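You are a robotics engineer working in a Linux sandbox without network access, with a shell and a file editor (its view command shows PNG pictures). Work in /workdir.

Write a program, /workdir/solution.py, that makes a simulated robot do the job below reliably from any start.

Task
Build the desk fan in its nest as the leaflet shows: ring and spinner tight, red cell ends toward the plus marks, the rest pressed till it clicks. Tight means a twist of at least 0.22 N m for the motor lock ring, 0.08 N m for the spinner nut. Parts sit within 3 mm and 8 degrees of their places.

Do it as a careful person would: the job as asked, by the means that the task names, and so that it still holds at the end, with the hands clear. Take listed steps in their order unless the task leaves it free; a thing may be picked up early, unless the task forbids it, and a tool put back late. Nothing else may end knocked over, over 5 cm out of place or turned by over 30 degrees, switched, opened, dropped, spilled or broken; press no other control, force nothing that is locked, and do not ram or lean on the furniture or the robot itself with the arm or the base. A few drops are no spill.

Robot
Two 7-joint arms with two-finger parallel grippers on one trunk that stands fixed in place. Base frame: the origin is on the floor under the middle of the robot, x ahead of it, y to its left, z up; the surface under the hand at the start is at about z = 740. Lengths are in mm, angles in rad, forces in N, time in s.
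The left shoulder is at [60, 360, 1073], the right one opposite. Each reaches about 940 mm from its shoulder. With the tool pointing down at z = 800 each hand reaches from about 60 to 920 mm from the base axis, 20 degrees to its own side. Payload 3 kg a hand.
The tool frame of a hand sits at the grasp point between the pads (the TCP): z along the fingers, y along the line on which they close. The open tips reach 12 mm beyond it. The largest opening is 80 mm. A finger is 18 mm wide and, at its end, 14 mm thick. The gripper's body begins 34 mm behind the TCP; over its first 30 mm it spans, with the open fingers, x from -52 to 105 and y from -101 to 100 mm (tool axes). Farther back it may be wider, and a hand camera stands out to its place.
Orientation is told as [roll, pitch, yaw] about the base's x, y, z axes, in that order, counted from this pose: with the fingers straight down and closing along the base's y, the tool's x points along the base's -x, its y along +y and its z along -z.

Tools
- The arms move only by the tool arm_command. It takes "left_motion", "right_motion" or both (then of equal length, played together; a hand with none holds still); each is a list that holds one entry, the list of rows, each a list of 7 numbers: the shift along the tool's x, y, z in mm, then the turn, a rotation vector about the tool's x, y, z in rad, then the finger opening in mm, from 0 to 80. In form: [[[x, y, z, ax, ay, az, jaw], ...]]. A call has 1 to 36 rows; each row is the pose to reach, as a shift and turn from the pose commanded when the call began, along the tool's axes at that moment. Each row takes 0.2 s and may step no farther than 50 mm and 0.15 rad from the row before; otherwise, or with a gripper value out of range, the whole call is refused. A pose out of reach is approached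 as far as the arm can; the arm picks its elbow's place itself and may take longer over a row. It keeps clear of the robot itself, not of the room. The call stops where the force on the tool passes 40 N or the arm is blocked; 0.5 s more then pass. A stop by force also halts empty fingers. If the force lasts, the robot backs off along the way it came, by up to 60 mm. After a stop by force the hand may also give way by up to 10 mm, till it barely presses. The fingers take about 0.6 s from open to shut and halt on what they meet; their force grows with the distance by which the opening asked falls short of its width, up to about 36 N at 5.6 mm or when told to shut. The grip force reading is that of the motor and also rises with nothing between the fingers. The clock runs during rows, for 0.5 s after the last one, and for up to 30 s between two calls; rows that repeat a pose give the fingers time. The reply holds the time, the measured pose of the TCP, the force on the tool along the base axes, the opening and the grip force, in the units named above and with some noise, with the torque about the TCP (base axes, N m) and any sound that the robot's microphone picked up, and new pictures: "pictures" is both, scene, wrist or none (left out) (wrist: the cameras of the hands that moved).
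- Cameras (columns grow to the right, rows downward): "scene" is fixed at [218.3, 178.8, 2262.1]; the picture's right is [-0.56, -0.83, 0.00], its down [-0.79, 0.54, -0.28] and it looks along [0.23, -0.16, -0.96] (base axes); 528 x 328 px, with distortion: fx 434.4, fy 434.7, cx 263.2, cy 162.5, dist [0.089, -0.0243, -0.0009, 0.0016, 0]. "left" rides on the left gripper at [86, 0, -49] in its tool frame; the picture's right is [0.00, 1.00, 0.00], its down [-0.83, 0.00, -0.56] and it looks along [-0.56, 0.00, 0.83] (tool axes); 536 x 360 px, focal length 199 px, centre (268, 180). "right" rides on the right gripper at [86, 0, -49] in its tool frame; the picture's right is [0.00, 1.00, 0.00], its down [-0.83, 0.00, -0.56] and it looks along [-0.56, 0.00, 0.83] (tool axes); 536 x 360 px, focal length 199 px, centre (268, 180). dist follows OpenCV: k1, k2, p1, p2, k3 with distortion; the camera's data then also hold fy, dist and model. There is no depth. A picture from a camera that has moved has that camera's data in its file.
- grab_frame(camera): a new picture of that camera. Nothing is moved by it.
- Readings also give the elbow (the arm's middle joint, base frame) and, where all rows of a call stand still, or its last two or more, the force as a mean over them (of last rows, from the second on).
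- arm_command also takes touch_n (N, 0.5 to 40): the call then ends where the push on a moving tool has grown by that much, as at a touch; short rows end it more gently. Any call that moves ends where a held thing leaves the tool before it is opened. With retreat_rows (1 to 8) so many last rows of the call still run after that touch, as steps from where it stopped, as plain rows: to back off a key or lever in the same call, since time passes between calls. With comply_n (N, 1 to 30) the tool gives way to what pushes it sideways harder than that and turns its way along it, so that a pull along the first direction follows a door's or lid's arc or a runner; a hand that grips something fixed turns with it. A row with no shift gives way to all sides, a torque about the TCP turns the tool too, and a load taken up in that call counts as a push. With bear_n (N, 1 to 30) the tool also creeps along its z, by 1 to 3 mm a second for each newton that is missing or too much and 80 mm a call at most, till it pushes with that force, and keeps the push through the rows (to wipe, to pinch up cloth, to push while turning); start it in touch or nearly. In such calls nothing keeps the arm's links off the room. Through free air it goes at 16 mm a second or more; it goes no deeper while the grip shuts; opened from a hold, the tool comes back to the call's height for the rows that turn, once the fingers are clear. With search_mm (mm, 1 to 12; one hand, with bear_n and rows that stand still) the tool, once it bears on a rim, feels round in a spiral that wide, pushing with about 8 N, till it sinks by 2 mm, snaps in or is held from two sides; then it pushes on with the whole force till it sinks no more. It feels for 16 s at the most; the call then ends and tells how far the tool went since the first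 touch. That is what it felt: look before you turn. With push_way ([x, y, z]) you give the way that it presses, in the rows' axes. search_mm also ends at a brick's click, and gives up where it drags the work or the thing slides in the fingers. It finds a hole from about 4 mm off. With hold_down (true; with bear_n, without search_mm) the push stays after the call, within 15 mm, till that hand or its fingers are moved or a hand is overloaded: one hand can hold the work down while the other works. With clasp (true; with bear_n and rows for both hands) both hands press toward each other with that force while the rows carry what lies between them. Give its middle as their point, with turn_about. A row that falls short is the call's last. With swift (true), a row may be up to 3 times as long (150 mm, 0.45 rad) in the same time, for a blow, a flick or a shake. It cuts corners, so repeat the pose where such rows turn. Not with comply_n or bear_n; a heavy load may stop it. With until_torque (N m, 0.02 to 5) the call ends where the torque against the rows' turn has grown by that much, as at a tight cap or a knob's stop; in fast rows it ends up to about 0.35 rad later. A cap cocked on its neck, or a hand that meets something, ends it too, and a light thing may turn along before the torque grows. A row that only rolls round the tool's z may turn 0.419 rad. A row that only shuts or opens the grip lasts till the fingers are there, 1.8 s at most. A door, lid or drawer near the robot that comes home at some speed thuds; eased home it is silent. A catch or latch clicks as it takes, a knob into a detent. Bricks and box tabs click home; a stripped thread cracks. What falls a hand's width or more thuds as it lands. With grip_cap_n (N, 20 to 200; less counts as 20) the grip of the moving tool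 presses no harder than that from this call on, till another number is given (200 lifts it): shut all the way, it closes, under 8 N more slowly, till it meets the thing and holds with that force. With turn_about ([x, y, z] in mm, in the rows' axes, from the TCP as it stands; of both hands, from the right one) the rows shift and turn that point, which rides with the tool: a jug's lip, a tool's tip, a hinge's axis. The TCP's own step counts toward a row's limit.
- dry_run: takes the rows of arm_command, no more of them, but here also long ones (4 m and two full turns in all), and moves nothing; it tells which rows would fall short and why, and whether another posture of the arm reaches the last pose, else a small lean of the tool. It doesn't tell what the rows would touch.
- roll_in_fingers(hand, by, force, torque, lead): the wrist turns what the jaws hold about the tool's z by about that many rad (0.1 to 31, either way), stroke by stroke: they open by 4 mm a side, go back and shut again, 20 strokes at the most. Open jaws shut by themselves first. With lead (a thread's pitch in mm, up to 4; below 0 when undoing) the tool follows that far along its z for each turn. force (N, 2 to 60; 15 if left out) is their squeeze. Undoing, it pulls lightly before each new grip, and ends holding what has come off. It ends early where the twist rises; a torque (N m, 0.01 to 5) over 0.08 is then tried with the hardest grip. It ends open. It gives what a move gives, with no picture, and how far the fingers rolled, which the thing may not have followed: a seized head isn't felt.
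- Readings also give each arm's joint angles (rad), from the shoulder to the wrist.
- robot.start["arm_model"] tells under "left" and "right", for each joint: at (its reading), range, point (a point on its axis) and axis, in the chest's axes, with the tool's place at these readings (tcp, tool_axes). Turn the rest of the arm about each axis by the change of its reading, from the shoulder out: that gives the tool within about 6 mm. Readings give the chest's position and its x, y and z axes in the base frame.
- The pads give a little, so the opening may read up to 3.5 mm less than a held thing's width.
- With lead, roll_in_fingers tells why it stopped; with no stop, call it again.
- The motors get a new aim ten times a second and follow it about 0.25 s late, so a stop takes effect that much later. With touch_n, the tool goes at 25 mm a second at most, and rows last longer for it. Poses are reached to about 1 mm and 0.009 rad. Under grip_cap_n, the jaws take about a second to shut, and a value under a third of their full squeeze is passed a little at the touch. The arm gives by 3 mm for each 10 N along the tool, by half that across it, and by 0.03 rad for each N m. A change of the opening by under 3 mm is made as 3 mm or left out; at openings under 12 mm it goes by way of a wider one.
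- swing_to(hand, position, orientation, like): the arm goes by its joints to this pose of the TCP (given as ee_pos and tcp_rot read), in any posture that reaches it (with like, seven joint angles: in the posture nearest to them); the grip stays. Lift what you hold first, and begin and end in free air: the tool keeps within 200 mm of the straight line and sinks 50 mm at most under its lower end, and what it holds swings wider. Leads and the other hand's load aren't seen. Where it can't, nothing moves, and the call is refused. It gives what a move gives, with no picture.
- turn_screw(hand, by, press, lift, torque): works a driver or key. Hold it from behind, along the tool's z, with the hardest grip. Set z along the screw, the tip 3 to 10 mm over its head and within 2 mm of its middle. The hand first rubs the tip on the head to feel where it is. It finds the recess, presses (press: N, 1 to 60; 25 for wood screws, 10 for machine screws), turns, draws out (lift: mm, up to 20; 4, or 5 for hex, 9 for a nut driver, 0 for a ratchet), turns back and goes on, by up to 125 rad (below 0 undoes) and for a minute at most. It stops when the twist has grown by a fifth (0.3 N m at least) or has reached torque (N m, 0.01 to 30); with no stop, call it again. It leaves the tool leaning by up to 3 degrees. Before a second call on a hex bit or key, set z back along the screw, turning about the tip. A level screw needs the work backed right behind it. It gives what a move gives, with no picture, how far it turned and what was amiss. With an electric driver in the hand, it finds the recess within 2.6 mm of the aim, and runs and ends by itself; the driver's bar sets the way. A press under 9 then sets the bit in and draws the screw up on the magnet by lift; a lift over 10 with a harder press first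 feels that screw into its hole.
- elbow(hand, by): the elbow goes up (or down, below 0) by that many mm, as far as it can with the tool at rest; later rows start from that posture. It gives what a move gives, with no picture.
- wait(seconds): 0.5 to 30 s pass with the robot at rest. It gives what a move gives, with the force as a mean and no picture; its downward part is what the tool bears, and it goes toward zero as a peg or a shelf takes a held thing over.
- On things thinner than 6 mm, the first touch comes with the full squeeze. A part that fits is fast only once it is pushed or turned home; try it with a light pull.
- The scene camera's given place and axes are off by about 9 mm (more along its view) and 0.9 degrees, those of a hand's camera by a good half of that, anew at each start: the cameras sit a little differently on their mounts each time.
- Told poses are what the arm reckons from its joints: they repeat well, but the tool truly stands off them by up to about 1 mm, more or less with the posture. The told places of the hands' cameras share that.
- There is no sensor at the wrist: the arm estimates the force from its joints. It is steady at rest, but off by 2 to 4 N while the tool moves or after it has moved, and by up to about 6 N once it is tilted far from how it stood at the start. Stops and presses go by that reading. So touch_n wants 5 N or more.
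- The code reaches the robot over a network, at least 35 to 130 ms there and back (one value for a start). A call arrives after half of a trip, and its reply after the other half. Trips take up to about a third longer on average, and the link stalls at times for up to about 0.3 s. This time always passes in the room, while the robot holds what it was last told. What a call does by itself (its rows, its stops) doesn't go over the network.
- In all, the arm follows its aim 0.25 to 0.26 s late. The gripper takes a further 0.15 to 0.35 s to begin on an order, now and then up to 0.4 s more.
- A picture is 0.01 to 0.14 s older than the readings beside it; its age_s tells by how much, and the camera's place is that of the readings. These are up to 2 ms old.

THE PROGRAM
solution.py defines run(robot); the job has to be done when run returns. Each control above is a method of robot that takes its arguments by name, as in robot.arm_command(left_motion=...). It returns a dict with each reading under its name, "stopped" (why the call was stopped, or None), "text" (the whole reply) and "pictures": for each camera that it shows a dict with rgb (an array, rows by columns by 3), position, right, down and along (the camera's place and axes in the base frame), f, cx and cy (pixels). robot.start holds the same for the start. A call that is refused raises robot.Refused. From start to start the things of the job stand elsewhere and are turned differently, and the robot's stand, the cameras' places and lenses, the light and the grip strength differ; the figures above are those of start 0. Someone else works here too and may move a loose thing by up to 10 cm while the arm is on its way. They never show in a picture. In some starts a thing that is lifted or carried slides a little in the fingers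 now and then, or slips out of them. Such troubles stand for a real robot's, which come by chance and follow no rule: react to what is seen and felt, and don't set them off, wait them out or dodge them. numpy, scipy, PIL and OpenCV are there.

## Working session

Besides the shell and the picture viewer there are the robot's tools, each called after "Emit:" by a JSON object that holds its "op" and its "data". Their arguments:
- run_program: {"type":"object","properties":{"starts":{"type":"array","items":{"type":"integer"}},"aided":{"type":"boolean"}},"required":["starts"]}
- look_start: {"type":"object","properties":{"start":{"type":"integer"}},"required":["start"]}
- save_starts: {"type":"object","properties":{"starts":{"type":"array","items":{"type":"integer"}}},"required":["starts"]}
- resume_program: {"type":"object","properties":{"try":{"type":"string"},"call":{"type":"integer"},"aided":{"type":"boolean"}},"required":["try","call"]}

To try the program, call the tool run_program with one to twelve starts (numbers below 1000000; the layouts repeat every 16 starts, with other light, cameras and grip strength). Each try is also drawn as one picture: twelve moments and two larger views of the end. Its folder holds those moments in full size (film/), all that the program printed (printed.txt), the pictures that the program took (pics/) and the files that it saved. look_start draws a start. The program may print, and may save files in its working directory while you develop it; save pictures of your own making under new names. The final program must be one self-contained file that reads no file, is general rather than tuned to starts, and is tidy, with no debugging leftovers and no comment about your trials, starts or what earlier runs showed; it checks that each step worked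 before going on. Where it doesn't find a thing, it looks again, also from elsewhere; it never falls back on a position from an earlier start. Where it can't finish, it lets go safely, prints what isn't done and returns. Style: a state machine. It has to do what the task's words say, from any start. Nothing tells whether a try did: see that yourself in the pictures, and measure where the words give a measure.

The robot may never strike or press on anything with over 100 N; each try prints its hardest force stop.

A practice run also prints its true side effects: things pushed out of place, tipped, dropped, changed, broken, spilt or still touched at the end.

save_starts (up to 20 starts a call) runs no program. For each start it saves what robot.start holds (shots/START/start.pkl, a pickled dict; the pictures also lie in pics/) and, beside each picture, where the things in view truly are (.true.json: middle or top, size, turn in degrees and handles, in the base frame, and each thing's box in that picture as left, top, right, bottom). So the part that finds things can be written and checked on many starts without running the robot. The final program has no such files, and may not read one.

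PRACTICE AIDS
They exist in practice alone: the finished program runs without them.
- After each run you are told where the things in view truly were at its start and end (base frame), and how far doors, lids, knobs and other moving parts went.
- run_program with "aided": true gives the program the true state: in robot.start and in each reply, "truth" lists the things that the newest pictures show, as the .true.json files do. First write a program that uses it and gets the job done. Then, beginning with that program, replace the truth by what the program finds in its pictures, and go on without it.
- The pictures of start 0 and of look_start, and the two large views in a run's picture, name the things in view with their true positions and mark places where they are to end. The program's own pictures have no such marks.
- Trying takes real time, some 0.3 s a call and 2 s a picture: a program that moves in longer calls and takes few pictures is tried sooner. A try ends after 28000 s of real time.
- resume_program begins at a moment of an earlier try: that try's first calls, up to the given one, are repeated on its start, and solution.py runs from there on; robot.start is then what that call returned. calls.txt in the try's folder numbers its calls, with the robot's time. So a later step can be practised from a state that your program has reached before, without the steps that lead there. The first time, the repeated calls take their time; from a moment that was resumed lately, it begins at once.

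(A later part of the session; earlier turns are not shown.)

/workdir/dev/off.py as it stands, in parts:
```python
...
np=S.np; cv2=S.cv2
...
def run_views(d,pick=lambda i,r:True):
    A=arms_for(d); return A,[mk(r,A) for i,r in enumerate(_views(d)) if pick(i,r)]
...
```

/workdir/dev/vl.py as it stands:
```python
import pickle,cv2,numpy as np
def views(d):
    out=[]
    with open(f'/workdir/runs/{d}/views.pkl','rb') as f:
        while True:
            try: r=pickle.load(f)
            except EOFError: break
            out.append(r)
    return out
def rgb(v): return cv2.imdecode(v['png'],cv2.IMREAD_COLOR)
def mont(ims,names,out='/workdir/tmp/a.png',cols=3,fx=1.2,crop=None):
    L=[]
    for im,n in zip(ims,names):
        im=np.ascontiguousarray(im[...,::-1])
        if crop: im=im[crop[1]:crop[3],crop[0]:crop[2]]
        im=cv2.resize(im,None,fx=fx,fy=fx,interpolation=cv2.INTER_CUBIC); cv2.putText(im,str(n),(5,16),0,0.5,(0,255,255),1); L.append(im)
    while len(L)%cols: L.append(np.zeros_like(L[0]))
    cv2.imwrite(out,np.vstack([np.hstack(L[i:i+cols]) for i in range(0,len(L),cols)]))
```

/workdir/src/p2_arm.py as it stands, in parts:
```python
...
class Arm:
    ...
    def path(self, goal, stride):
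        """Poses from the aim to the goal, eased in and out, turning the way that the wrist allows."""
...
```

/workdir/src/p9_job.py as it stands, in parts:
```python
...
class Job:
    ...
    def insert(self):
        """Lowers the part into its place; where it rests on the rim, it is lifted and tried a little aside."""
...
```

View /workdir/runs/029_start127/film.png

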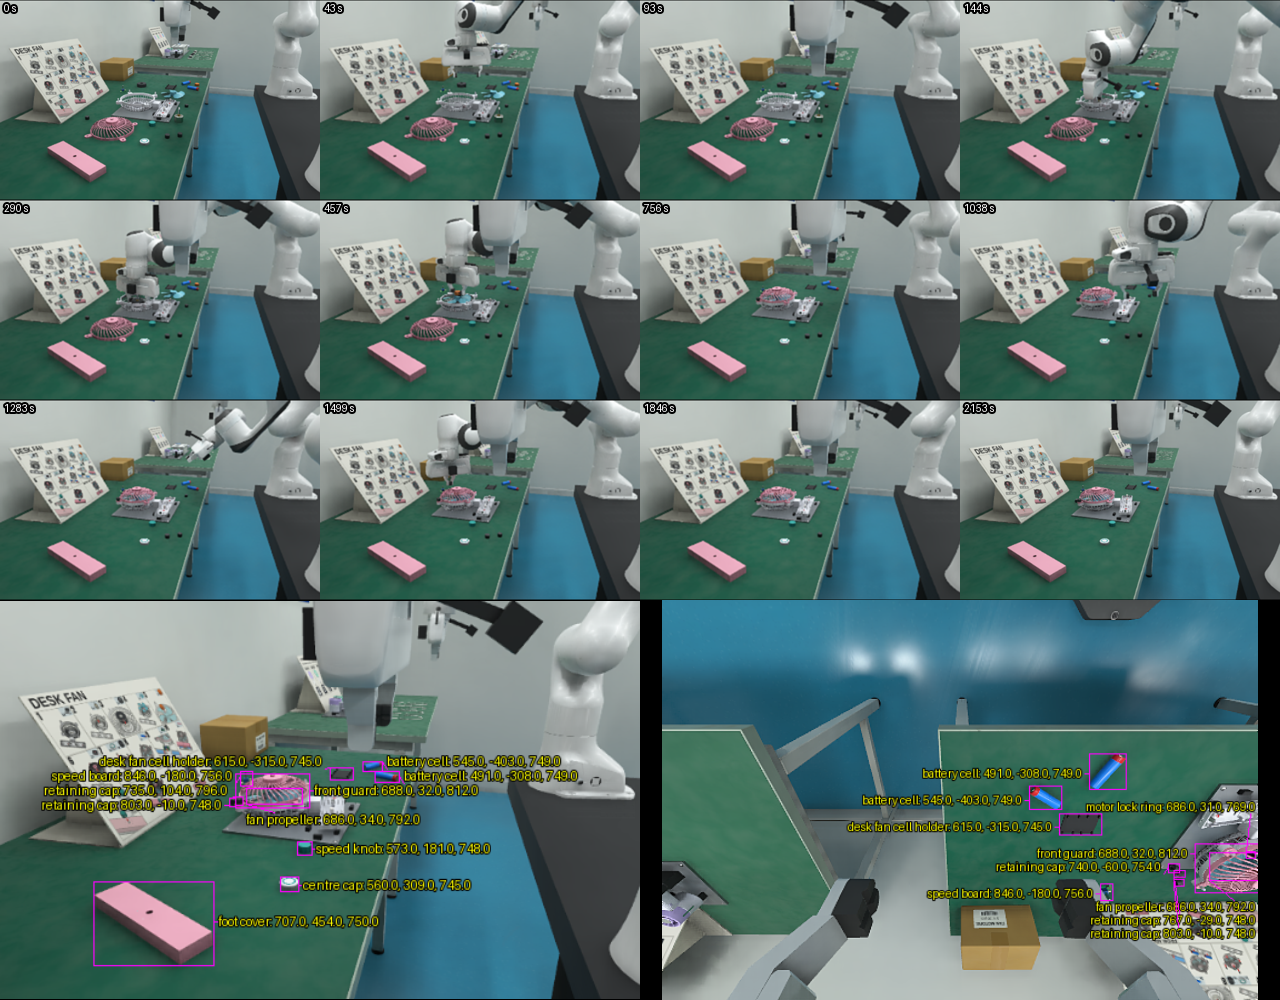

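```bash
cd /workdir; grep "^# cal\|^# fan" runs/029_start127/trace.txt; awk '/^5[3-9][0-9] /{f=1} f' runs/029_start127/trace.txt | grep -v "^[0-9]* \(survey\|inspect\|approach\|measure\|recover\|choose\|pick\|carry\)\|^# survey" | cut -c1-200 | sed 's/ Tz=[-0-9.]*//; s/ q3=[-0-9.]*//; s/retaining_//; s/stopped in.*/STOP/' | head -75
cat > tmp/t_m.py <<'EOF'
import sys; sys.path.insert(0,'/workdir/dev')
from off import *
A,V=run_views('029_start127',lambda i,r:r['tag'].startswith('measure:retain'))
mont([v.rgb.astype(np.uint8) for v in V[:6]],[v.rec['ncall'] for v in V[:6]],cols=3,fx=1.1)
EOF
python3 tmp/t_m.py
```

```text
# cal left [684.88  30.52 740.  ] 0.0018 [ 4.7 -2.2 -2.3]
# cal right [686.19  29.63 740.  ] -0.0024 [-1.8 -2.2 -1.4]
# fan left [684.98  30.59] 0.0018 goal [684.98  30.59]
# fan right [686.75  30.22] -0.0008 goal [686.75  30.22]
# fan right [686.42  29.73] 0.0034 goal [686.42  29.73]
# fan right [686.77  29.89] -0.0008 goal [686.77  29.89]
# fan left [684.51  30.55] 0.0056 goal [684.51  30.55]
# fan left [685.08  30.53] 0.0036 goal [746.36  92.25]
# fan right [685.81  27.95] -0.0008 goal [747.26 -33.6 ]
# fan right [683.16  28.6 ] -0.0013 goal [744.58 -32.98]
# fan left [682.73  23.38] 0.0401 goal [746.64 -35.6 ]
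# fan right [685.31  22.26] 0.0398 goal [749.21 -36.75]
# fan left [682.5   22.17] 0.1158 goal [750.69 -31.82]
# plan 0 right final [ 508. -177.  755.] 16 32.0 yaw 2.36 pitch 0.00 -> [747. -34. 790.] yaw 2.36 cost 1.7 cpu 0.6
# fan right [683.16  28.6 ] -0.0013 goal [744.58 -32.98]
583 insert:cap r t=1470.4 n=1  p=[744.3, -32.7, 829.1] r=[-0.004, 0.003, 2.355] F=[3.0, 0.7, 0.1] w=14.8 H=24.5 
584 insert:cap r t=1472.1 n=6 {'touch_n': 9} p=[744.5, -32.7, 816.3] r=[-0.004, 0.003, 2.355] F=[3.3, 0.7, 0.1] w=14.8 H=11.7 
585 insert:cap r t=1474.2 n=7 {'touch_n': 7} p=[745.4, -32.9, 810.8] r=[-0.01, 0.007, 2.353] F=[4.7, 1.8, 2.4] w=14.8 H=6.2 STOP
586 insert:cap r t=1475.9 n=6 {'bear_n': 8} p=[745.9, -33.7, 808.6] r=[-0.007, 0.007, 2.353] F=[3.5, 0.1, 7.3] w=14.8 H=4.0 
587 insert:cap r t=1478.1 n=8 {'bear_n': 11.5} p=[747.3, -34.0, 807.3] r=[-0.009, 0.009, 2.351] F=[5.1, -3.5, 11.6] w=14.8 H=2.7 
588 insert:cap r t=1480.9 n=3  p=[747.1, -33.1, 809.2] r=[-0.009, 0.009, 2.351] F=[3.1, 0.7, -1.1] w=23.9 
589 insert:cap r t=1482.5 n=5  p=[744.5, -33.1, 829.7] r=[-0.002, 0.005, 2.351] F=[3.3, 0.4, -1.7] w=23.9 
590 insert:cap r t=1483.2 n=1  p=[747.3, -33.1, 839.5] r=[-0.009, 0.009, 2.351] F=[3.1, 0.5, 0.2] w=23.9 
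# press at [744.6 -33.  815. ] yaw 2.35 pitch 0.00
591 press:cap r t=1484.5 n=1  p=[745.1, -32.9, 837.5] r=[0.0, -0.003, 2.353] F=[2.3, 0.2, -0.7] w=0.0 
592 press:cap r t=1485.5 n=2 {'touch_n': 9} p=[745.0, -32.7, 823.6] r=[0.0, -0.003, 2.353] F=[1.4, 0.2, 0.4] w=0.0 
593 press:cap r t=1488.1 n=10 {'bear_n': 8} p=[745.9, -33.7, 817.0] r=[0.0, 0.0, 2.353] F=[4.0, -1.9, 8.0] w=0.0 
594 press:cap r t=1490.3 n=8 {'bear_n': 13} p=[747.2, -34.2, 815.6] r=[-0.002, 0.0, 2.353] F=[3.9, -4.2, 12.8] w=0.0 
595 press:cap r t=1491.8 n=5  p=[744.7, -32.9, 838.8] r=[0.0, -0.004, 2.353] F=[5.1, 0.9, 0.7] w=0.0 
596 press:cap r t=1492.5 n=1  p=[746.5, -34.0, 844.9] r=[0.0, -0.004, 2.353] F=[3.8, -0.3, -1.3] w=0.0 
# press at [744.6 -33.  815. ] yaw 2.35 pitch 0.00
597 press:cap r t=1493.5 n=1  p=[744.5, -32.8, 836.3] r=[0.005, 0.005, 2.351] F=[3.4, 2.5, 0.8] w=0.0 
598 press:cap r t=1494.5 n=2 {'touch_n': 9} p=[744.6, -32.8, 823.9] r=[0.004, 0.005, 2.352] F=[4.4, 0.8, 0.5] w=0.0 
599 press:cap r t=1497.1 n=10 {'bear_n': 8} p=[746.4, -33.5, 809.0] r=[-0.007, 0.002, 2.351] F=[1.7, -0.6, 7.1] w=0.0 
600 press:cap r t=1498.6 n=5  p=[744.8, -32.6, 834.1] r=[-0.002, 0.0, 2.351] F=[2.6, 1.4, -0.9] w=0.0 
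# SETBACK press it is not in its place
# plan 0 left final [499. 256. 756.] 16 32.0 yaw -0.52 pitch -0.13 -> [744. -32. 790.] yaw -0.78 cost 2.2 cpu 0.7
# fan left [682.73  23.38] 0.0401 goal [746.64 -35.6 ]
667 insert:cap l t=1649.8 n=2  p=[747.9, -34.9, 832.3] r=[0.0, -0.127, -0.745] F=[-0.4, -2.5, 1.5] w=14.8 H=25.8 
668 insert:cap l t=1651.5 n=6 {'touch_n': 9} p=[747.6, -35.1, 818.3] r=[-0.009, -0.122, -0.744] F=[-1.5, -0.8, 0.7] w=14.8 H=11.8 
669 insert:cap l t=1653.6 n=7 {'touch_n': 7} p=[747.6, -36.4, 812.9] r=[-0.007, -0.125, -0.754] F=[0.6, -3.5, 3.6] w=14.8 H=6.4 STOP
670 insert:cap l t=1655.3 n=6 {'bear_n': 8} p=[747.9, -36.2, 811.2] r=[-0.006, -0.129, -0.754] F=[0.6, -3.4, 7.5] w=14.8 H=4.7 
671 insert:cap l t=1657.5 n=8 {'bear_n': 11.5} p=[748.7, -36.9, 808.7] r=[-0.004, -0.134, -0.756] F=[1.6, -2.8, 9.8] w=14.8 H=2.2 
672 insert:cap l t=1660.0 n=3  p=[748.7, -36.7, 809.9] r=[-0.004, -0.134, -0.756] F=[0.7, -2.5, -0.1] w=23.6 
673 insert:cap l t=1661.5 n=5  p=[747.5, -35.6, 832.2] r=[-0.005, -0.122, -0.747] F=[-0.1, -1.4, -1.0] w=23.6 
674 insert:cap l t=1662.3 n=1  p=[748.4, -37.1, 839.4] r=[-0.002, -0.134, -0.756] F=[-0.2, -1.9, -0.7] w=23.6 
# press at [751.3 -40.  815.9] yaw -0.76 pitch -0.13
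675 press:cap l t=1663.5 n=1  p=[751.1, -40.0, 838.3] r=[-0.002, -0.134, -0.756] F=[0.6, -1.2, -0.4] w=0.0 
676 press:cap l t=1664.6 n=2 {'touch_n': 9} p=[751.2, -40.0, 824.9] r=[-0.002, -0.134, -0.756] F=[0.1, -0.3, -1.2] w=0.0 
677 press:cap l t=1667.2 n=10 {'bear_n': 8} p=[751.7, -42.0, 810.2] r=[0.0, -0.139, -0.756] F=[0.7, -2.6, 7.0] w=0.0 
678 press:cap l t=1668.7 n=5  p=[751.2, -40.2, 835.5] r=[-0.002, -0.135, -0.755] F=[0.5, -2.0, -2.3] w=0.0 
# SETBACK press it is not in its place
# plan 0 right final [ 731. -125.  755.] 16 32.0 yaw 2.36 pitch 0.00 -> [748. -37. 790.] yaw 2.39 cost 3.0 cpu 0.5
# fan right [685.31  22.26] 0.0398 goal [749.21 -36.75]
768 insert:cap r t=1868.6 n=1  p=[748.6, -36.1, 830.1] r=[0.0, 0.007, 2.4] F=[3.2, -0.9, -0.2] w=12.5 H=25.3 
769 insert:cap r t=1870.3 n=6 {'touch_n': 9} p=[749.7, -36.5, 817.1] r=[0.0, 0.007, 2.4] F=[2.6, 1.1, -0.4] w=12.5 H=12.3 
770 insert:cap r t=1872.6 n=7 {'touch_n': 7} p=[750.5, -37.3, 810.1] r=[-0.005, 0.009, 2.398] F=[2.5, -1.0, 2.5] w=12.5 H=5.3 STOP
771 insert:cap r t=1874.3 n=6 {'bear_n': 8} p=[750.7, -38.3, 809.1] r=[-0.002, 0.006, 2.398] F=[2.4, -2.1, 7.9] w=12.5 H=4.3 
772 insert:cap r t=1876.5 n=8 {'bear_n': 11.5} p=[751.7, -39.0, 808.2] r=[-0.005, 0.007, 2.396] F=[5.7, -3.3, 11.3] w=12.5 H=3.4 
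773 insert:cap r t=1879.1 n=3  p=[751.1, -37.9, 810.5] r=[-0.007, 0.007, 2.396] F=[3.5, -0.5, 2.5] w=23.6 
774 insert:cap r t=1880.7 n=5  p=[749.1, -36.7, 831.5] r=[0.0, 0.001, 2.396] F=[2.6, 1.2, -1.2] w=23.6 
775 insert:cap r t=1881.4 n=1  p=[751.2, -37.9, 839.7] r=[-0.007, 0.007, 2.397] F=[3.8, -1.3, -0.7] w=23.6 
# press at [749.2 -36.7 815. ] yaw 2.40 pitch 0.00
776 press:cap r t=1882.7 n=1  p=[749.5, -36.8, 837.3] r=[0.0, 0.002, 2.396] F=[3.8, -0.2, -0.9] w=0.0 
777 press:cap r t=1883.7 n=2 {'touch_n': 9} p=[749.6, -37.2, 824.0] r=[0.002, 0.003, 2.396] F=[3.8, -0.3, -0.2] w=0.0 
778 press:cap r t=1886.3 n=10 {'bear_n': 8} p=[751.7, -37.7, 808.9] r=[-0.007, 0.005, 2.396] F=[3.2, -3.2, 8.0] w=0.0 
779 press:cap r t=1887.8 n=5  p=[749.3, -37.2, 834.4] r=[0.0, 0.002, 2.396] F=[3.6, -0.9, -0.1] w=0.0 
# SETBACK press it is not in its place
# plan 0 left final [461. 235. 756.] 16 32.0 yaw -0.52 pitch -0.13 -> [748. -36. 790.] yaw -0.74 cost 2.8 cpu 0.7
# fan left [682.5   22.17] 0.1158 goal [750.69 -31.82]
846 insert:cap l t=2034.9 n=2  p=[750.7, -31.8, 831.8] r=[-0.001, -0.131, -0.668] F=[0.0, -1.5, 1.5] w=14.8 H=25.9 
847 insert:cap l t=2036.7 n=6 {'touch_n': 9} p=[751.0, -31.9, 817.7] r=[-0.001, -0.131, -0.668] F=[1.1, -1.7, 2.3] w=14.8 H=11.8 
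848 insert:cap l t=2038.6 n=7 {'touch_n': 7} p=[751.3, -31.9, 808.3] r=[0.007, -0.129, -0.67] F=[-0.5, -1.5, 6.7] w=14.8 H=2.4 
849 insert:cap l t=2040.4 n=6 {'bear_n': 8} p=[751.7, -32.2, 807.9] r=[0.009, -0.131, -0.672] F=[0.4, -1.1, 7.4] w=14.8 H=2.0 
850 insert:cap l t=2042.5 n=8 {'bear_n': 11.5} p=[753.1, -33.1, 806.9] r=[0.01, -0.134, -0.673] F=[2.2, -1.9, 11.3] w=14.8 H=1.0 
851 insert:cap l t=2045.3 n=3  p=[752.8, -32.4, 809.8] r=[0.012, -0.134, -0.673] F=[0.0, -0.8, 2.7] w=23.9 
852 insert:cap l t=2046.9 n=5  p=[751.2, -32.3, 830.6] r=[0.005, -0.129, -0.672] F=[0.2, -2.0, 1.7] w=23.9 
853 insert:cap l t=2047.6 n=1  p=[753.0, -32.1, 838.6] r=[0.014, -0.133, -0.674] F=[0.2, -1.2, 0.0] w=23.9 
# press at [755.7 -35.8 815.9] yaw -0.67 pitch -0.13
854 press:cap l t=2048.9 n=1  p=[755.3, -34.9, 837.2] r=[0.002, -0.136, -0.672] F=[0.0, -0.9, 0.7] w=0.0 
855 press:cap l t=2049.9 n=2 {'touch_n': 9} p=[755.4, -36.1, 825.4] r=[0.0, -0.136, -0.672] F=[0.9, -0.8, 2.5] w=0.0 
856 press:cap l t=2052.5 n=10 {'bear_n': 8} p=[755.7, -35.7, 804.8] r=[0.002, -0.136, -0.672] F=[1.2, -1.4, 1.9] w=0.0 
857 press:cap l t=2054.0 n=5  p=[756.3, -36.0, 835.3] r=[0.002, -0.136, -0.672] F=[1.0, -2.8, -1.0] w=0.0 
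# SETBACK press it is not in its place
# SETBACK choose no hand can take it
```

View /workdir/tmp/a.png

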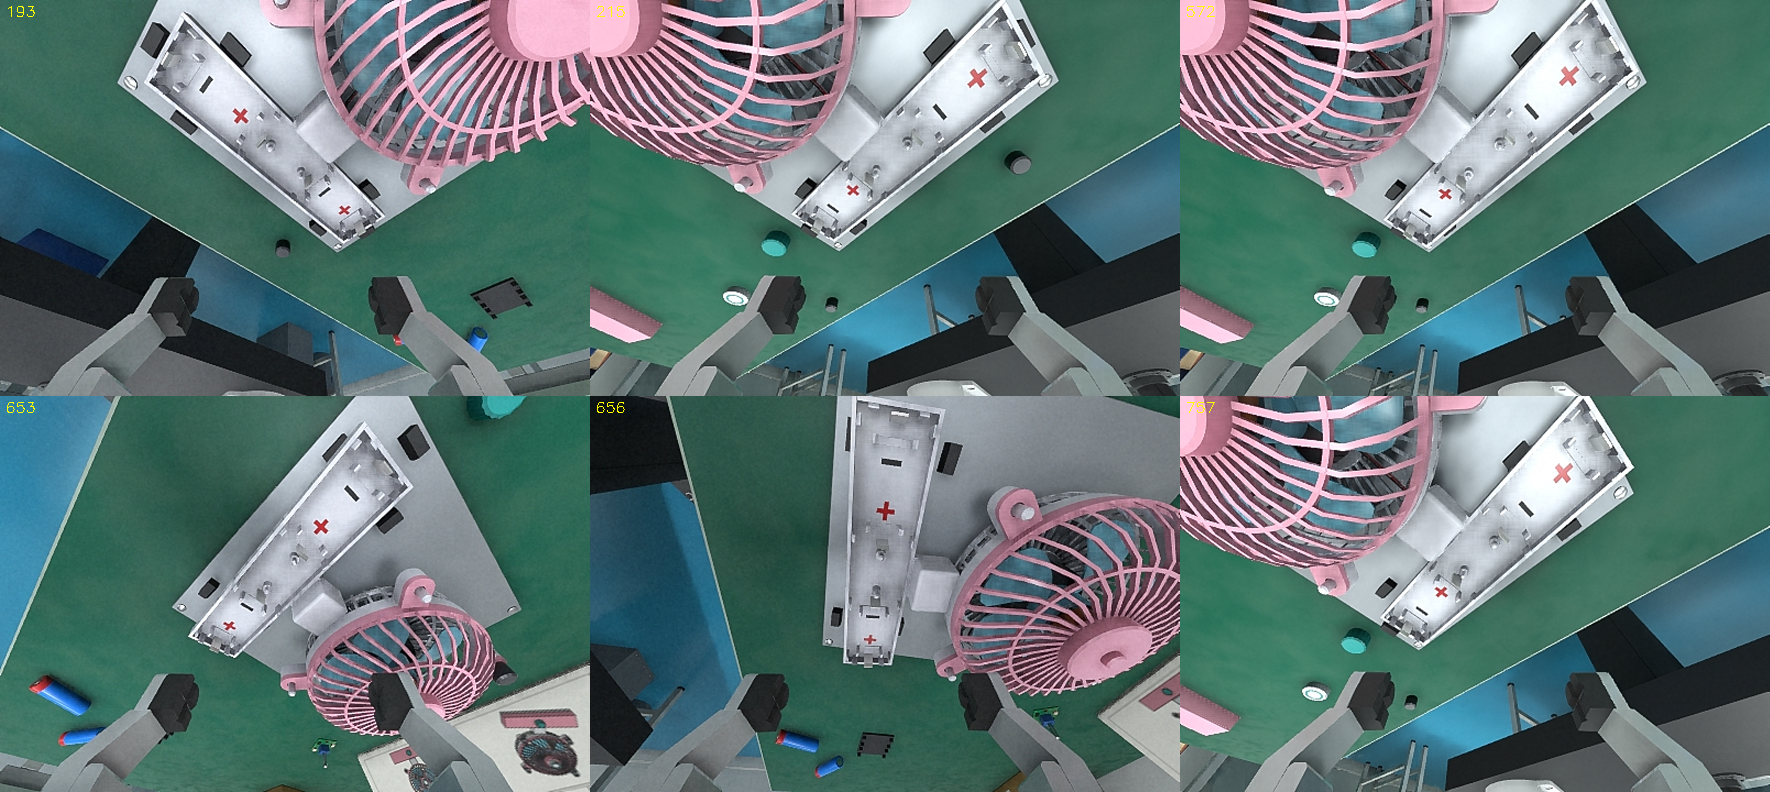

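```bash
cd /workdir; cat > tmp/t_c.py <<'EOF'
import re,glob,sys,numpy as np
rows=[]
for f in sorted(glob.glob('/workdir/runs/02[589]_*/trace.txt')):
    L=open(f).read().split('\n'); fan=None
    for i,l in enumerate(L):
        m=re.match(r'# fan \w+ \[\s*([-\d.]+)\s+([-\d.]+)\s*\].*goal \[\s*([-\d.]+)\s+([-\d.]+)',l)
        if m: v=list(map(float,m.groups())); c=(int(np.sign(v[2]-v[0])),int(np.sign(v[3]-v[1])))
        if 'insert:retaining_cap' in l and "'bear_n': 11.5" in l:
            def P(l): return [np.array(eval(re.search(k+r'=(\[.*?\])',l).group(1))) for k in(' p',' r',' F')]+[float(re.search(r'H=([-\d.]+)',l).group(1))]
            a,b,d=P(L[i-2]),P(L[i-1]),P(l); e=np.array(eval(re.search(r' p=(\[.*?\])',L[i+1]).group(1)))
            click='t' if 'snap' in L[i-2] else '8' if 'snap' in L[i-1] else 'P' if 'snap' in l else '-'
            out=np.array([*c,0])/2**.5
            rows.append((c,f[14:26],l.split()[2],click,a[3],b[3],d[3],(d[0]-b[0])@out,(d[2]-b[2])@out,d[2][2],round(a[1][1],2),e[2]-d[0][2]))
for c in sorted({r[0] for r in rows}):
    R=[r for r in rows if r[0]==c]; print(c,len(R),{k:sum(r[3]==k for r in R) for k in 't8P-'})
    for k in '8P-':
        X=np.array([r[4:] for r in R if r[3]==k])
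        if len(X): print('  ',k,'Ht H8 HP',np.round(X[:,:3].mean(0),1),'drop',np.round(np.percentile(X[:,1]-X[:,2],[0,50,90,100]),1),'out',np.round(np.percentile(X[:,3],[0,50,100]),1),'dF',np.round(np.percentile(X[:,4],[0,50,100]),1),'rebound',np.round(np.percentile(X[:,7],[0,50,100]),1))
for r in rows:
    if r[3]=='-' or r[5]-r[6]>1.6: print(r[:4],np.round(r[4:],1))
EOF
python3 tmp/t_c.py; awk '/insert:retaining_cap r/{f=1} f' runs/029_start126/trace.txt | head -32 | cut -c1-200 | sed 's/ Tz=[-0-9.]*//; s/ q3=[-0-9.]*//; s/retaining_//; s/stopped in.*/STOP/'; grep "^# cal\|^# fan" runs/029_start126/trace.txt | head -14
```

```text
(-1, -1) 34 {'t': 0, '8': 9, 'P': 23, '-': 2}
   8 Ht H8 HP [ 2.  -0.5 -0.5] drop [0.  0.  0.1 0.1] out [-0.1  0.   0.1] dF [-1.4  0.1  0.5] rebound [-0.1  0.   0.1]
   P Ht H8 HP [ 1.2  0.3 -0.7] drop [0.7 1.  1.2 1.4] out [-0.5  0.1  0.4] dF [-2.3  0.1  2.2] rebound [-0.4  0.   0.1]
   - Ht H8 HP [1.  0.8 0.8] drop [-0.1 -0.   0.1  0.1] out [0.1 0.2 0.2] dF [-1.2 -0.5  0.2] rebound [0.1 0.2 0.2]
(-1, 1) 34 {'t': 0, '8': 10, 'P': 22, '-': 2}
   8 Ht H8 HP [ 1.3 -0.4 -0.4] drop [-0.1  0.   0.   0.1] out [-0.1  0.   0.1] dF [-2.1  1.2  1.9] rebound [0.  0.  0.1]
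   P Ht H8 HP [ 1.8  0.5 -0.5] drop [0.5 1.  1.3 1.3] out [0.  0.5 0.8] dF [-0.6  2.2  5.2] rebound [-0.1  0.   0.1]
   - Ht H8 HP [0.5 0.5 0.4] drop [0.1 0.1 0.1 0.1] out [-0.1 -0.   0. ] dF [-0.3  0.6  1.6] rebound [0.2 0.2 0.2]
(1, -1) 41 {'t': 0, '8': 8, 'P': 26, '-': 7}
   8 Ht H8 HP [ 0.6 -1.1 -1.5] drop [0.  0.2 1.1 1.2] out [0.  0.4 1.4] dF [-1.6 -0.4  2.3] rebound [0.1 0.5 1.3]
   P Ht H8 HP [ 1.2  0.1 -1.2] drop [0.6 1.1 2.  2.2] out [-0.6  0.1  1.7] dF [-4.9 -0.2  3. ] rebound [-0.4  0.4  1.3]
   - Ht H8 HP [6.2 5.1 3.5] drop [0.8 1.3 2.7 2.9] out [0.8 1.2 1.7] dF [0.3 2.  3.7] rebound [1.2 1.9 2.9]
(1, 1) 35 {'t': 0, '8': 9, 'P': 24, '-': 2}
   8 Ht H8 HP [ 2.7 -0.9 -1.2] drop [0.  0.3 0.7 0.7] out [0.  0.3 1.3] dF [-0.7  0.1  1.7] rebound [0.2 0.4 1.1]
   P Ht H8 HP [ 1.1  0.3 -0.9] drop [0.7 1.1 1.6 2. ] out [-0.2  0.2  1.8] dF [-1.6  0.1  2.8] rebound [-0.2  0.2  1.2]
   - Ht H8 HP [4.  0.8 0.4] drop [0.3 0.3 0.3 0.3] out [0.1 0.2 0.4] dF [-0.8 -0.4  0.1] rebound [-0.4  0.1  0.5]
((1, -1), '025_start102', 'l', 'P') [ 0.7 -0.7 -2.7  1.7  1.3 11.2  0.   1. ]
((-1, 1), '025_start111', 'l', '-') [ 0.3  0.5  0.4 -0.1  1.6 11.2  0.   0.2]
((-1, -1), '025_start111', 'l', '-') [ 1.8  1.7  1.6  0.1 -1.2 11.7  0.   0.2]
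((1, -1), '028_start119', 'l', 'P') [ 1.4  1.3 -0.5  0.4 -0.3 11.9  0.   0.8]
((1, -1), '028_start120', 'l', 'P') [ 1.1  0.7 -1.2  1.2  1.2 10.6  0.   1. ]
((1, 1), '028_start123', 'l', '-') [ 1.3  1.1  0.8  0.4  0.1 11.4  0.1 -0.4]
((1, -1), '028_start123', 'r', 'P') [-0.1 -0.3 -2.5  1.4 -0.4 11.6  0.   1. ]
((1, -1), '029_start121', 'l', 'P') [ 0.4 -0.5 -2.6  1.6  3.  12.3 -0.   0.8]
((1, 1), '029_start124', 'l', 'P') [ 0.9  0.6 -1.1  1.3  1.4 11.9  0.   0.7]
((-1, 1), '029_start124', 'l', '-') [ 0.7  0.5  0.4  0.  -0.3 11.4 -0.   0.2]
((1, -1), '029_start126', 'r', '-') [ 8.2  7.7  6.9  0.8  0.8 11.   0.   1.2]
((1, -1), '029_start126', 'r', '-') [ 8.5  7.6  5.5  1.7  3.  11.1  0.   2.6]
((1, 1), '029_start127', 'l', 'P') [ 0.8  0.1 -1.9  1.8  1.6 11.5 -0.1  0.8]
((1, -1), '029_start127', 'r', '-') [ 6.7  5.4  2.5  1.7  2.  10.  -0.   1.3]
((1, -1), '029_start127', 'r', '-') [ 6.2  4.   2.7  1.2  3.7 11.6  0.   1.9]
((1, -1), '029_start127', 'l', '-') [ 6.4  4.7  2.2  1.1  0.3  9.8 -0.1  1.2]
((1, -1), '029_start127', 'r', '-') [ 5.3  4.3  3.4  1.2  3.2 11.3  0.   2.3]
((1, -1), '029_start127', 'l', '-') [ 2.4  2.   1.   1.6  1.8 11.3 -0.1  2.9]
((1, 1), '029_start131', 'l', '-') [ 6.7  0.4  0.1  0.1 -0.8 11.3  0.3  0.5]
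((-1, -1), '029_start132', 'l', '-') [ 0.1 -0.   0.1  0.2  0.2 10.3 -0.   0.1]
285 insert:cap r t=788.7 n=2  p=[746.8, -32.1, 830.7] r=[-0.002, 0.003, 2.346] F=[0.0, -1.1, 1.4] w=15.2 H=25.5 
286 insert:cap r t=790.6 n=6 {'touch_n': 9} p=[746.9, -32.2, 817.4] r=[-0.003, 0.003, 2.346] F=[0.4, -0.4, 0.7] w=15.2 H=12.2 
287 insert:cap r t=792.5 n=7 {'touch_n': 7} p=[747.7, -32.3, 813.4] r=[-0.005, 0.0, 2.346] F=[1.2, 0.1, 2.3] w=15.2 H=8.2 STOP
288 insert:cap r t=794.3 n=6 {'bear_n': 8} p=[747.7, -32.4, 812.9] r=[-0.007, 0.001, 2.345] F=[0.9, -1.2, 8.7] w=15.2 H=7.7 
289 insert:cap r t=796.5 n=8 {'bear_n': 11.5} p=[748.4, -32.9, 812.1] r=[0.0, 0.002, 2.344] F=[1.5, -1.7, 11.0] w=15.2 H=6.9 
290 insert:cap r t=797.5 n=2  p=[746.4, -32.4, 813.3] r=[0.0, 0.0, 2.346] F=[2.1, 0.8, 5.8] w=15.2 H=8.1 
291 insert:cap r t=798.5 n=2 {'touch_n': 9} p=[746.0, -32.8, 814.0] r=[0.003, -0.002, 2.346] F=[0.6, -0.2, 1.1] w=15.2 H=8.8 
292 insert:cap r t=800.2 n=6 {'touch_n': 7} p=[747.1, -32.2, 813.4] r=[0.003, -0.002, 2.346] F=[-0.9, -0.5, 3.9] w=15.2 H=8.2 STOP
293 insert:cap r t=802.0 n=6 {'bear_n': 8} p=[747.0, -32.1, 813.1] r=[0.0, 0.0, 2.346] F=[-0.7, -1.5, 8.2] w=15.2 H=7.9 
294 insert:cap r t=802.8 n=1  p=[746.5, -32.5, 813.7] r=[0.004, -0.002, 2.346] F=[-1.2, -1.2, 2.0] w=15.2 H=8.5 
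295 insert:cap r t=803.6 n=1 {'touch_n': 9} p=[746.0, -32.5, 816.7] r=[-0.005, 0.002, 2.339] F=[-0.8, -1.3, -0.4] w=15.2 H=11.5 
296 insert:cap r t=805.3 n=7 {'touch_n': 7} p=[746.2, -31.6, 813.7] r=[-0.005, 0.002, 2.339] F=[-0.6, -0.4, 0.9] w=15.2 H=8.5 STOP
297 insert:cap r t=807.1 n=6 {'bear_n': 8} p=[746.5, -31.8, 812.8] r=[-0.009, 0.003, 2.339] F=[0.3, -0.9, 7.2] w=15.2 H=7.6 
298 insert:cap r t=809.3 n=8 {'bear_n': 11.5} p=[748.5, -32.2, 810.7] r=[-0.01, 0.007, 2.337] F=[1.9, -3.6, 11.1] w=15.2 H=5.5 
299 insert:cap r t=811.7 n=3  p=[748.6, -31.7, 813.3] r=[-0.01, 0.007, 2.337] F=[-0.3, -1.8, -0.5] w=23.3 
300 insert:cap r t=813.3 n=5  p=[745.9, -31.8, 832.3] r=[-0.002, 0.004, 2.344] F=[0.8, -0.9, 0.7] w=23.3 
301 insert:cap r t=814.1 n=1  p=[748.8, -31.7, 843.6] r=[-0.012, 0.007, 2.334] F=[0.0, -0.3, 0.1] w=23.3 
# press at [746.6 -32.8 815. ] yaw 2.34 pitch 0.00
302 press:cap r t=815.4 n=1  p=[746.4, -32.8, 837.6] r=[0.0, -0.002, 2.335] F=[0.0, -0.7, 1.1] w=0.0 
303 press:cap r t=816.5 n=2 {'touch_n': 9} p=[746.6, -32.9, 824.5] r=[0.0, -0.002, 2.335] F=[0.4, -0.7, -0.6] w=0.0 
304 press:cap r t=819.0 n=10 {'bear_n': 8} p=[748.2, -32.4, 821.0] r=[-0.005, 0.0, 2.335] F=[-0.2, -1.6, 7.7] w=0.0 
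305 press:cap r t=821.2 n=8 {'bear_n': 13} p=[749.3, -33.2, 820.2] r=[-0.01, 0.002, 2.334] F=[1.8, -2.6, 12.3] w=0.0 
306 press:cap r t=822.8 n=5  p=[746.6, -33.0, 841.0] r=[0.0, -0.002, 2.335] F=[0.5, -1.7, 0.9] w=0.0 
307 press:cap r t=823.6 n=1  p=[749.0, -32.6, 850.1] r=[-0.01, 0.001, 2.336] F=[-0.6, -1.2, 0.2] w=0.0 
# press at [746.6 -32.8 815. ] yaw 2.34 pitch 0.00
308 press:cap r t=824.4 n=1  p=[746.2, -32.7, 837.7] r=[0.0, -0.002, 2.335] F=[1.1, -0.3, 2.1] w=0.0 
309 press:cap r t=825.5 n=2 {'touch_n': 9} p=[746.2, -32.7, 824.0] r=[0.002, -0.002, 2.335] F=[-0.2, -0.6, 0.8] w=0.0 
310 press:cap r t=828.1 n=10 {'bear_n': 8} p=[747.8, -32.1, 820.9] r=[-0.005, 0.0, 2.335] F=[-1.4, -0.8, 8.2] w=0.0 
311 press:cap r t=830.2 n=8 {'bear_n': 13} p=[749.2, -33.2, 820.0] r=[-0.009, 0.002, 2.334] F=[0.6, -1.9, 12.8] w=0.0 
312 press:cap r t=831.8 n=5  p=[746.5, -32.9, 840.8] r=[0.002, -0.002, 2.335] F=[2.0, 0.0, -0.1] w=0.0 
313 press:cap r t=832.6 n=1  p=[748.2, -32.7, 849.6] r=[-0.002, 0.005, 2.335] F=[-0.3, -0.7, 0.2] w=0.0 
# press at [746.6 -32.8 815. ] yaw 2.33 pitch 0.00
# cal left [684.1   30.24 740.  ] -0.0031 [ 2.1 -2.4  4.7]
# cal right [685.29  29.35 740.  ] -0.0053 [ 7.4  0.7 14.5]
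# fan right [684.97  29.2 ] -0.0049 goal [684.97  29.2 ]
# fan right [685.38  28.23] -0.0088 goal [685.38  28.23]
# fan right [685.49  29.2 ] -0.0022 goal [685.49  29.2 ]
# fan right [685.36  29.3 ] -0.0013 goal [685.36  29.3 ]
# fan left [684.51  30.26] -0.0005 goal [684.51  30.26]
# fan left [684.53  29.76] -0.0035 goal [746.24  91.04]
# fan right [685.64  29.24] -0.0094 goal [746.56 -32.84]
# fan right [685.43  28.  ] -0.0108 goal [746.26 -34.16]
# fan left [684.04  30.61] -0.0005 goal [622.57  92.14]
# fan left [684.45  30.45] -0.0005 goal [622.92 -31.02]
# fan right [685.66  29.13] -0.0047 goal [685.66  29.13]
# fan left [684.89  30.14] -0.0041 goal [561.91 -28.37]
```

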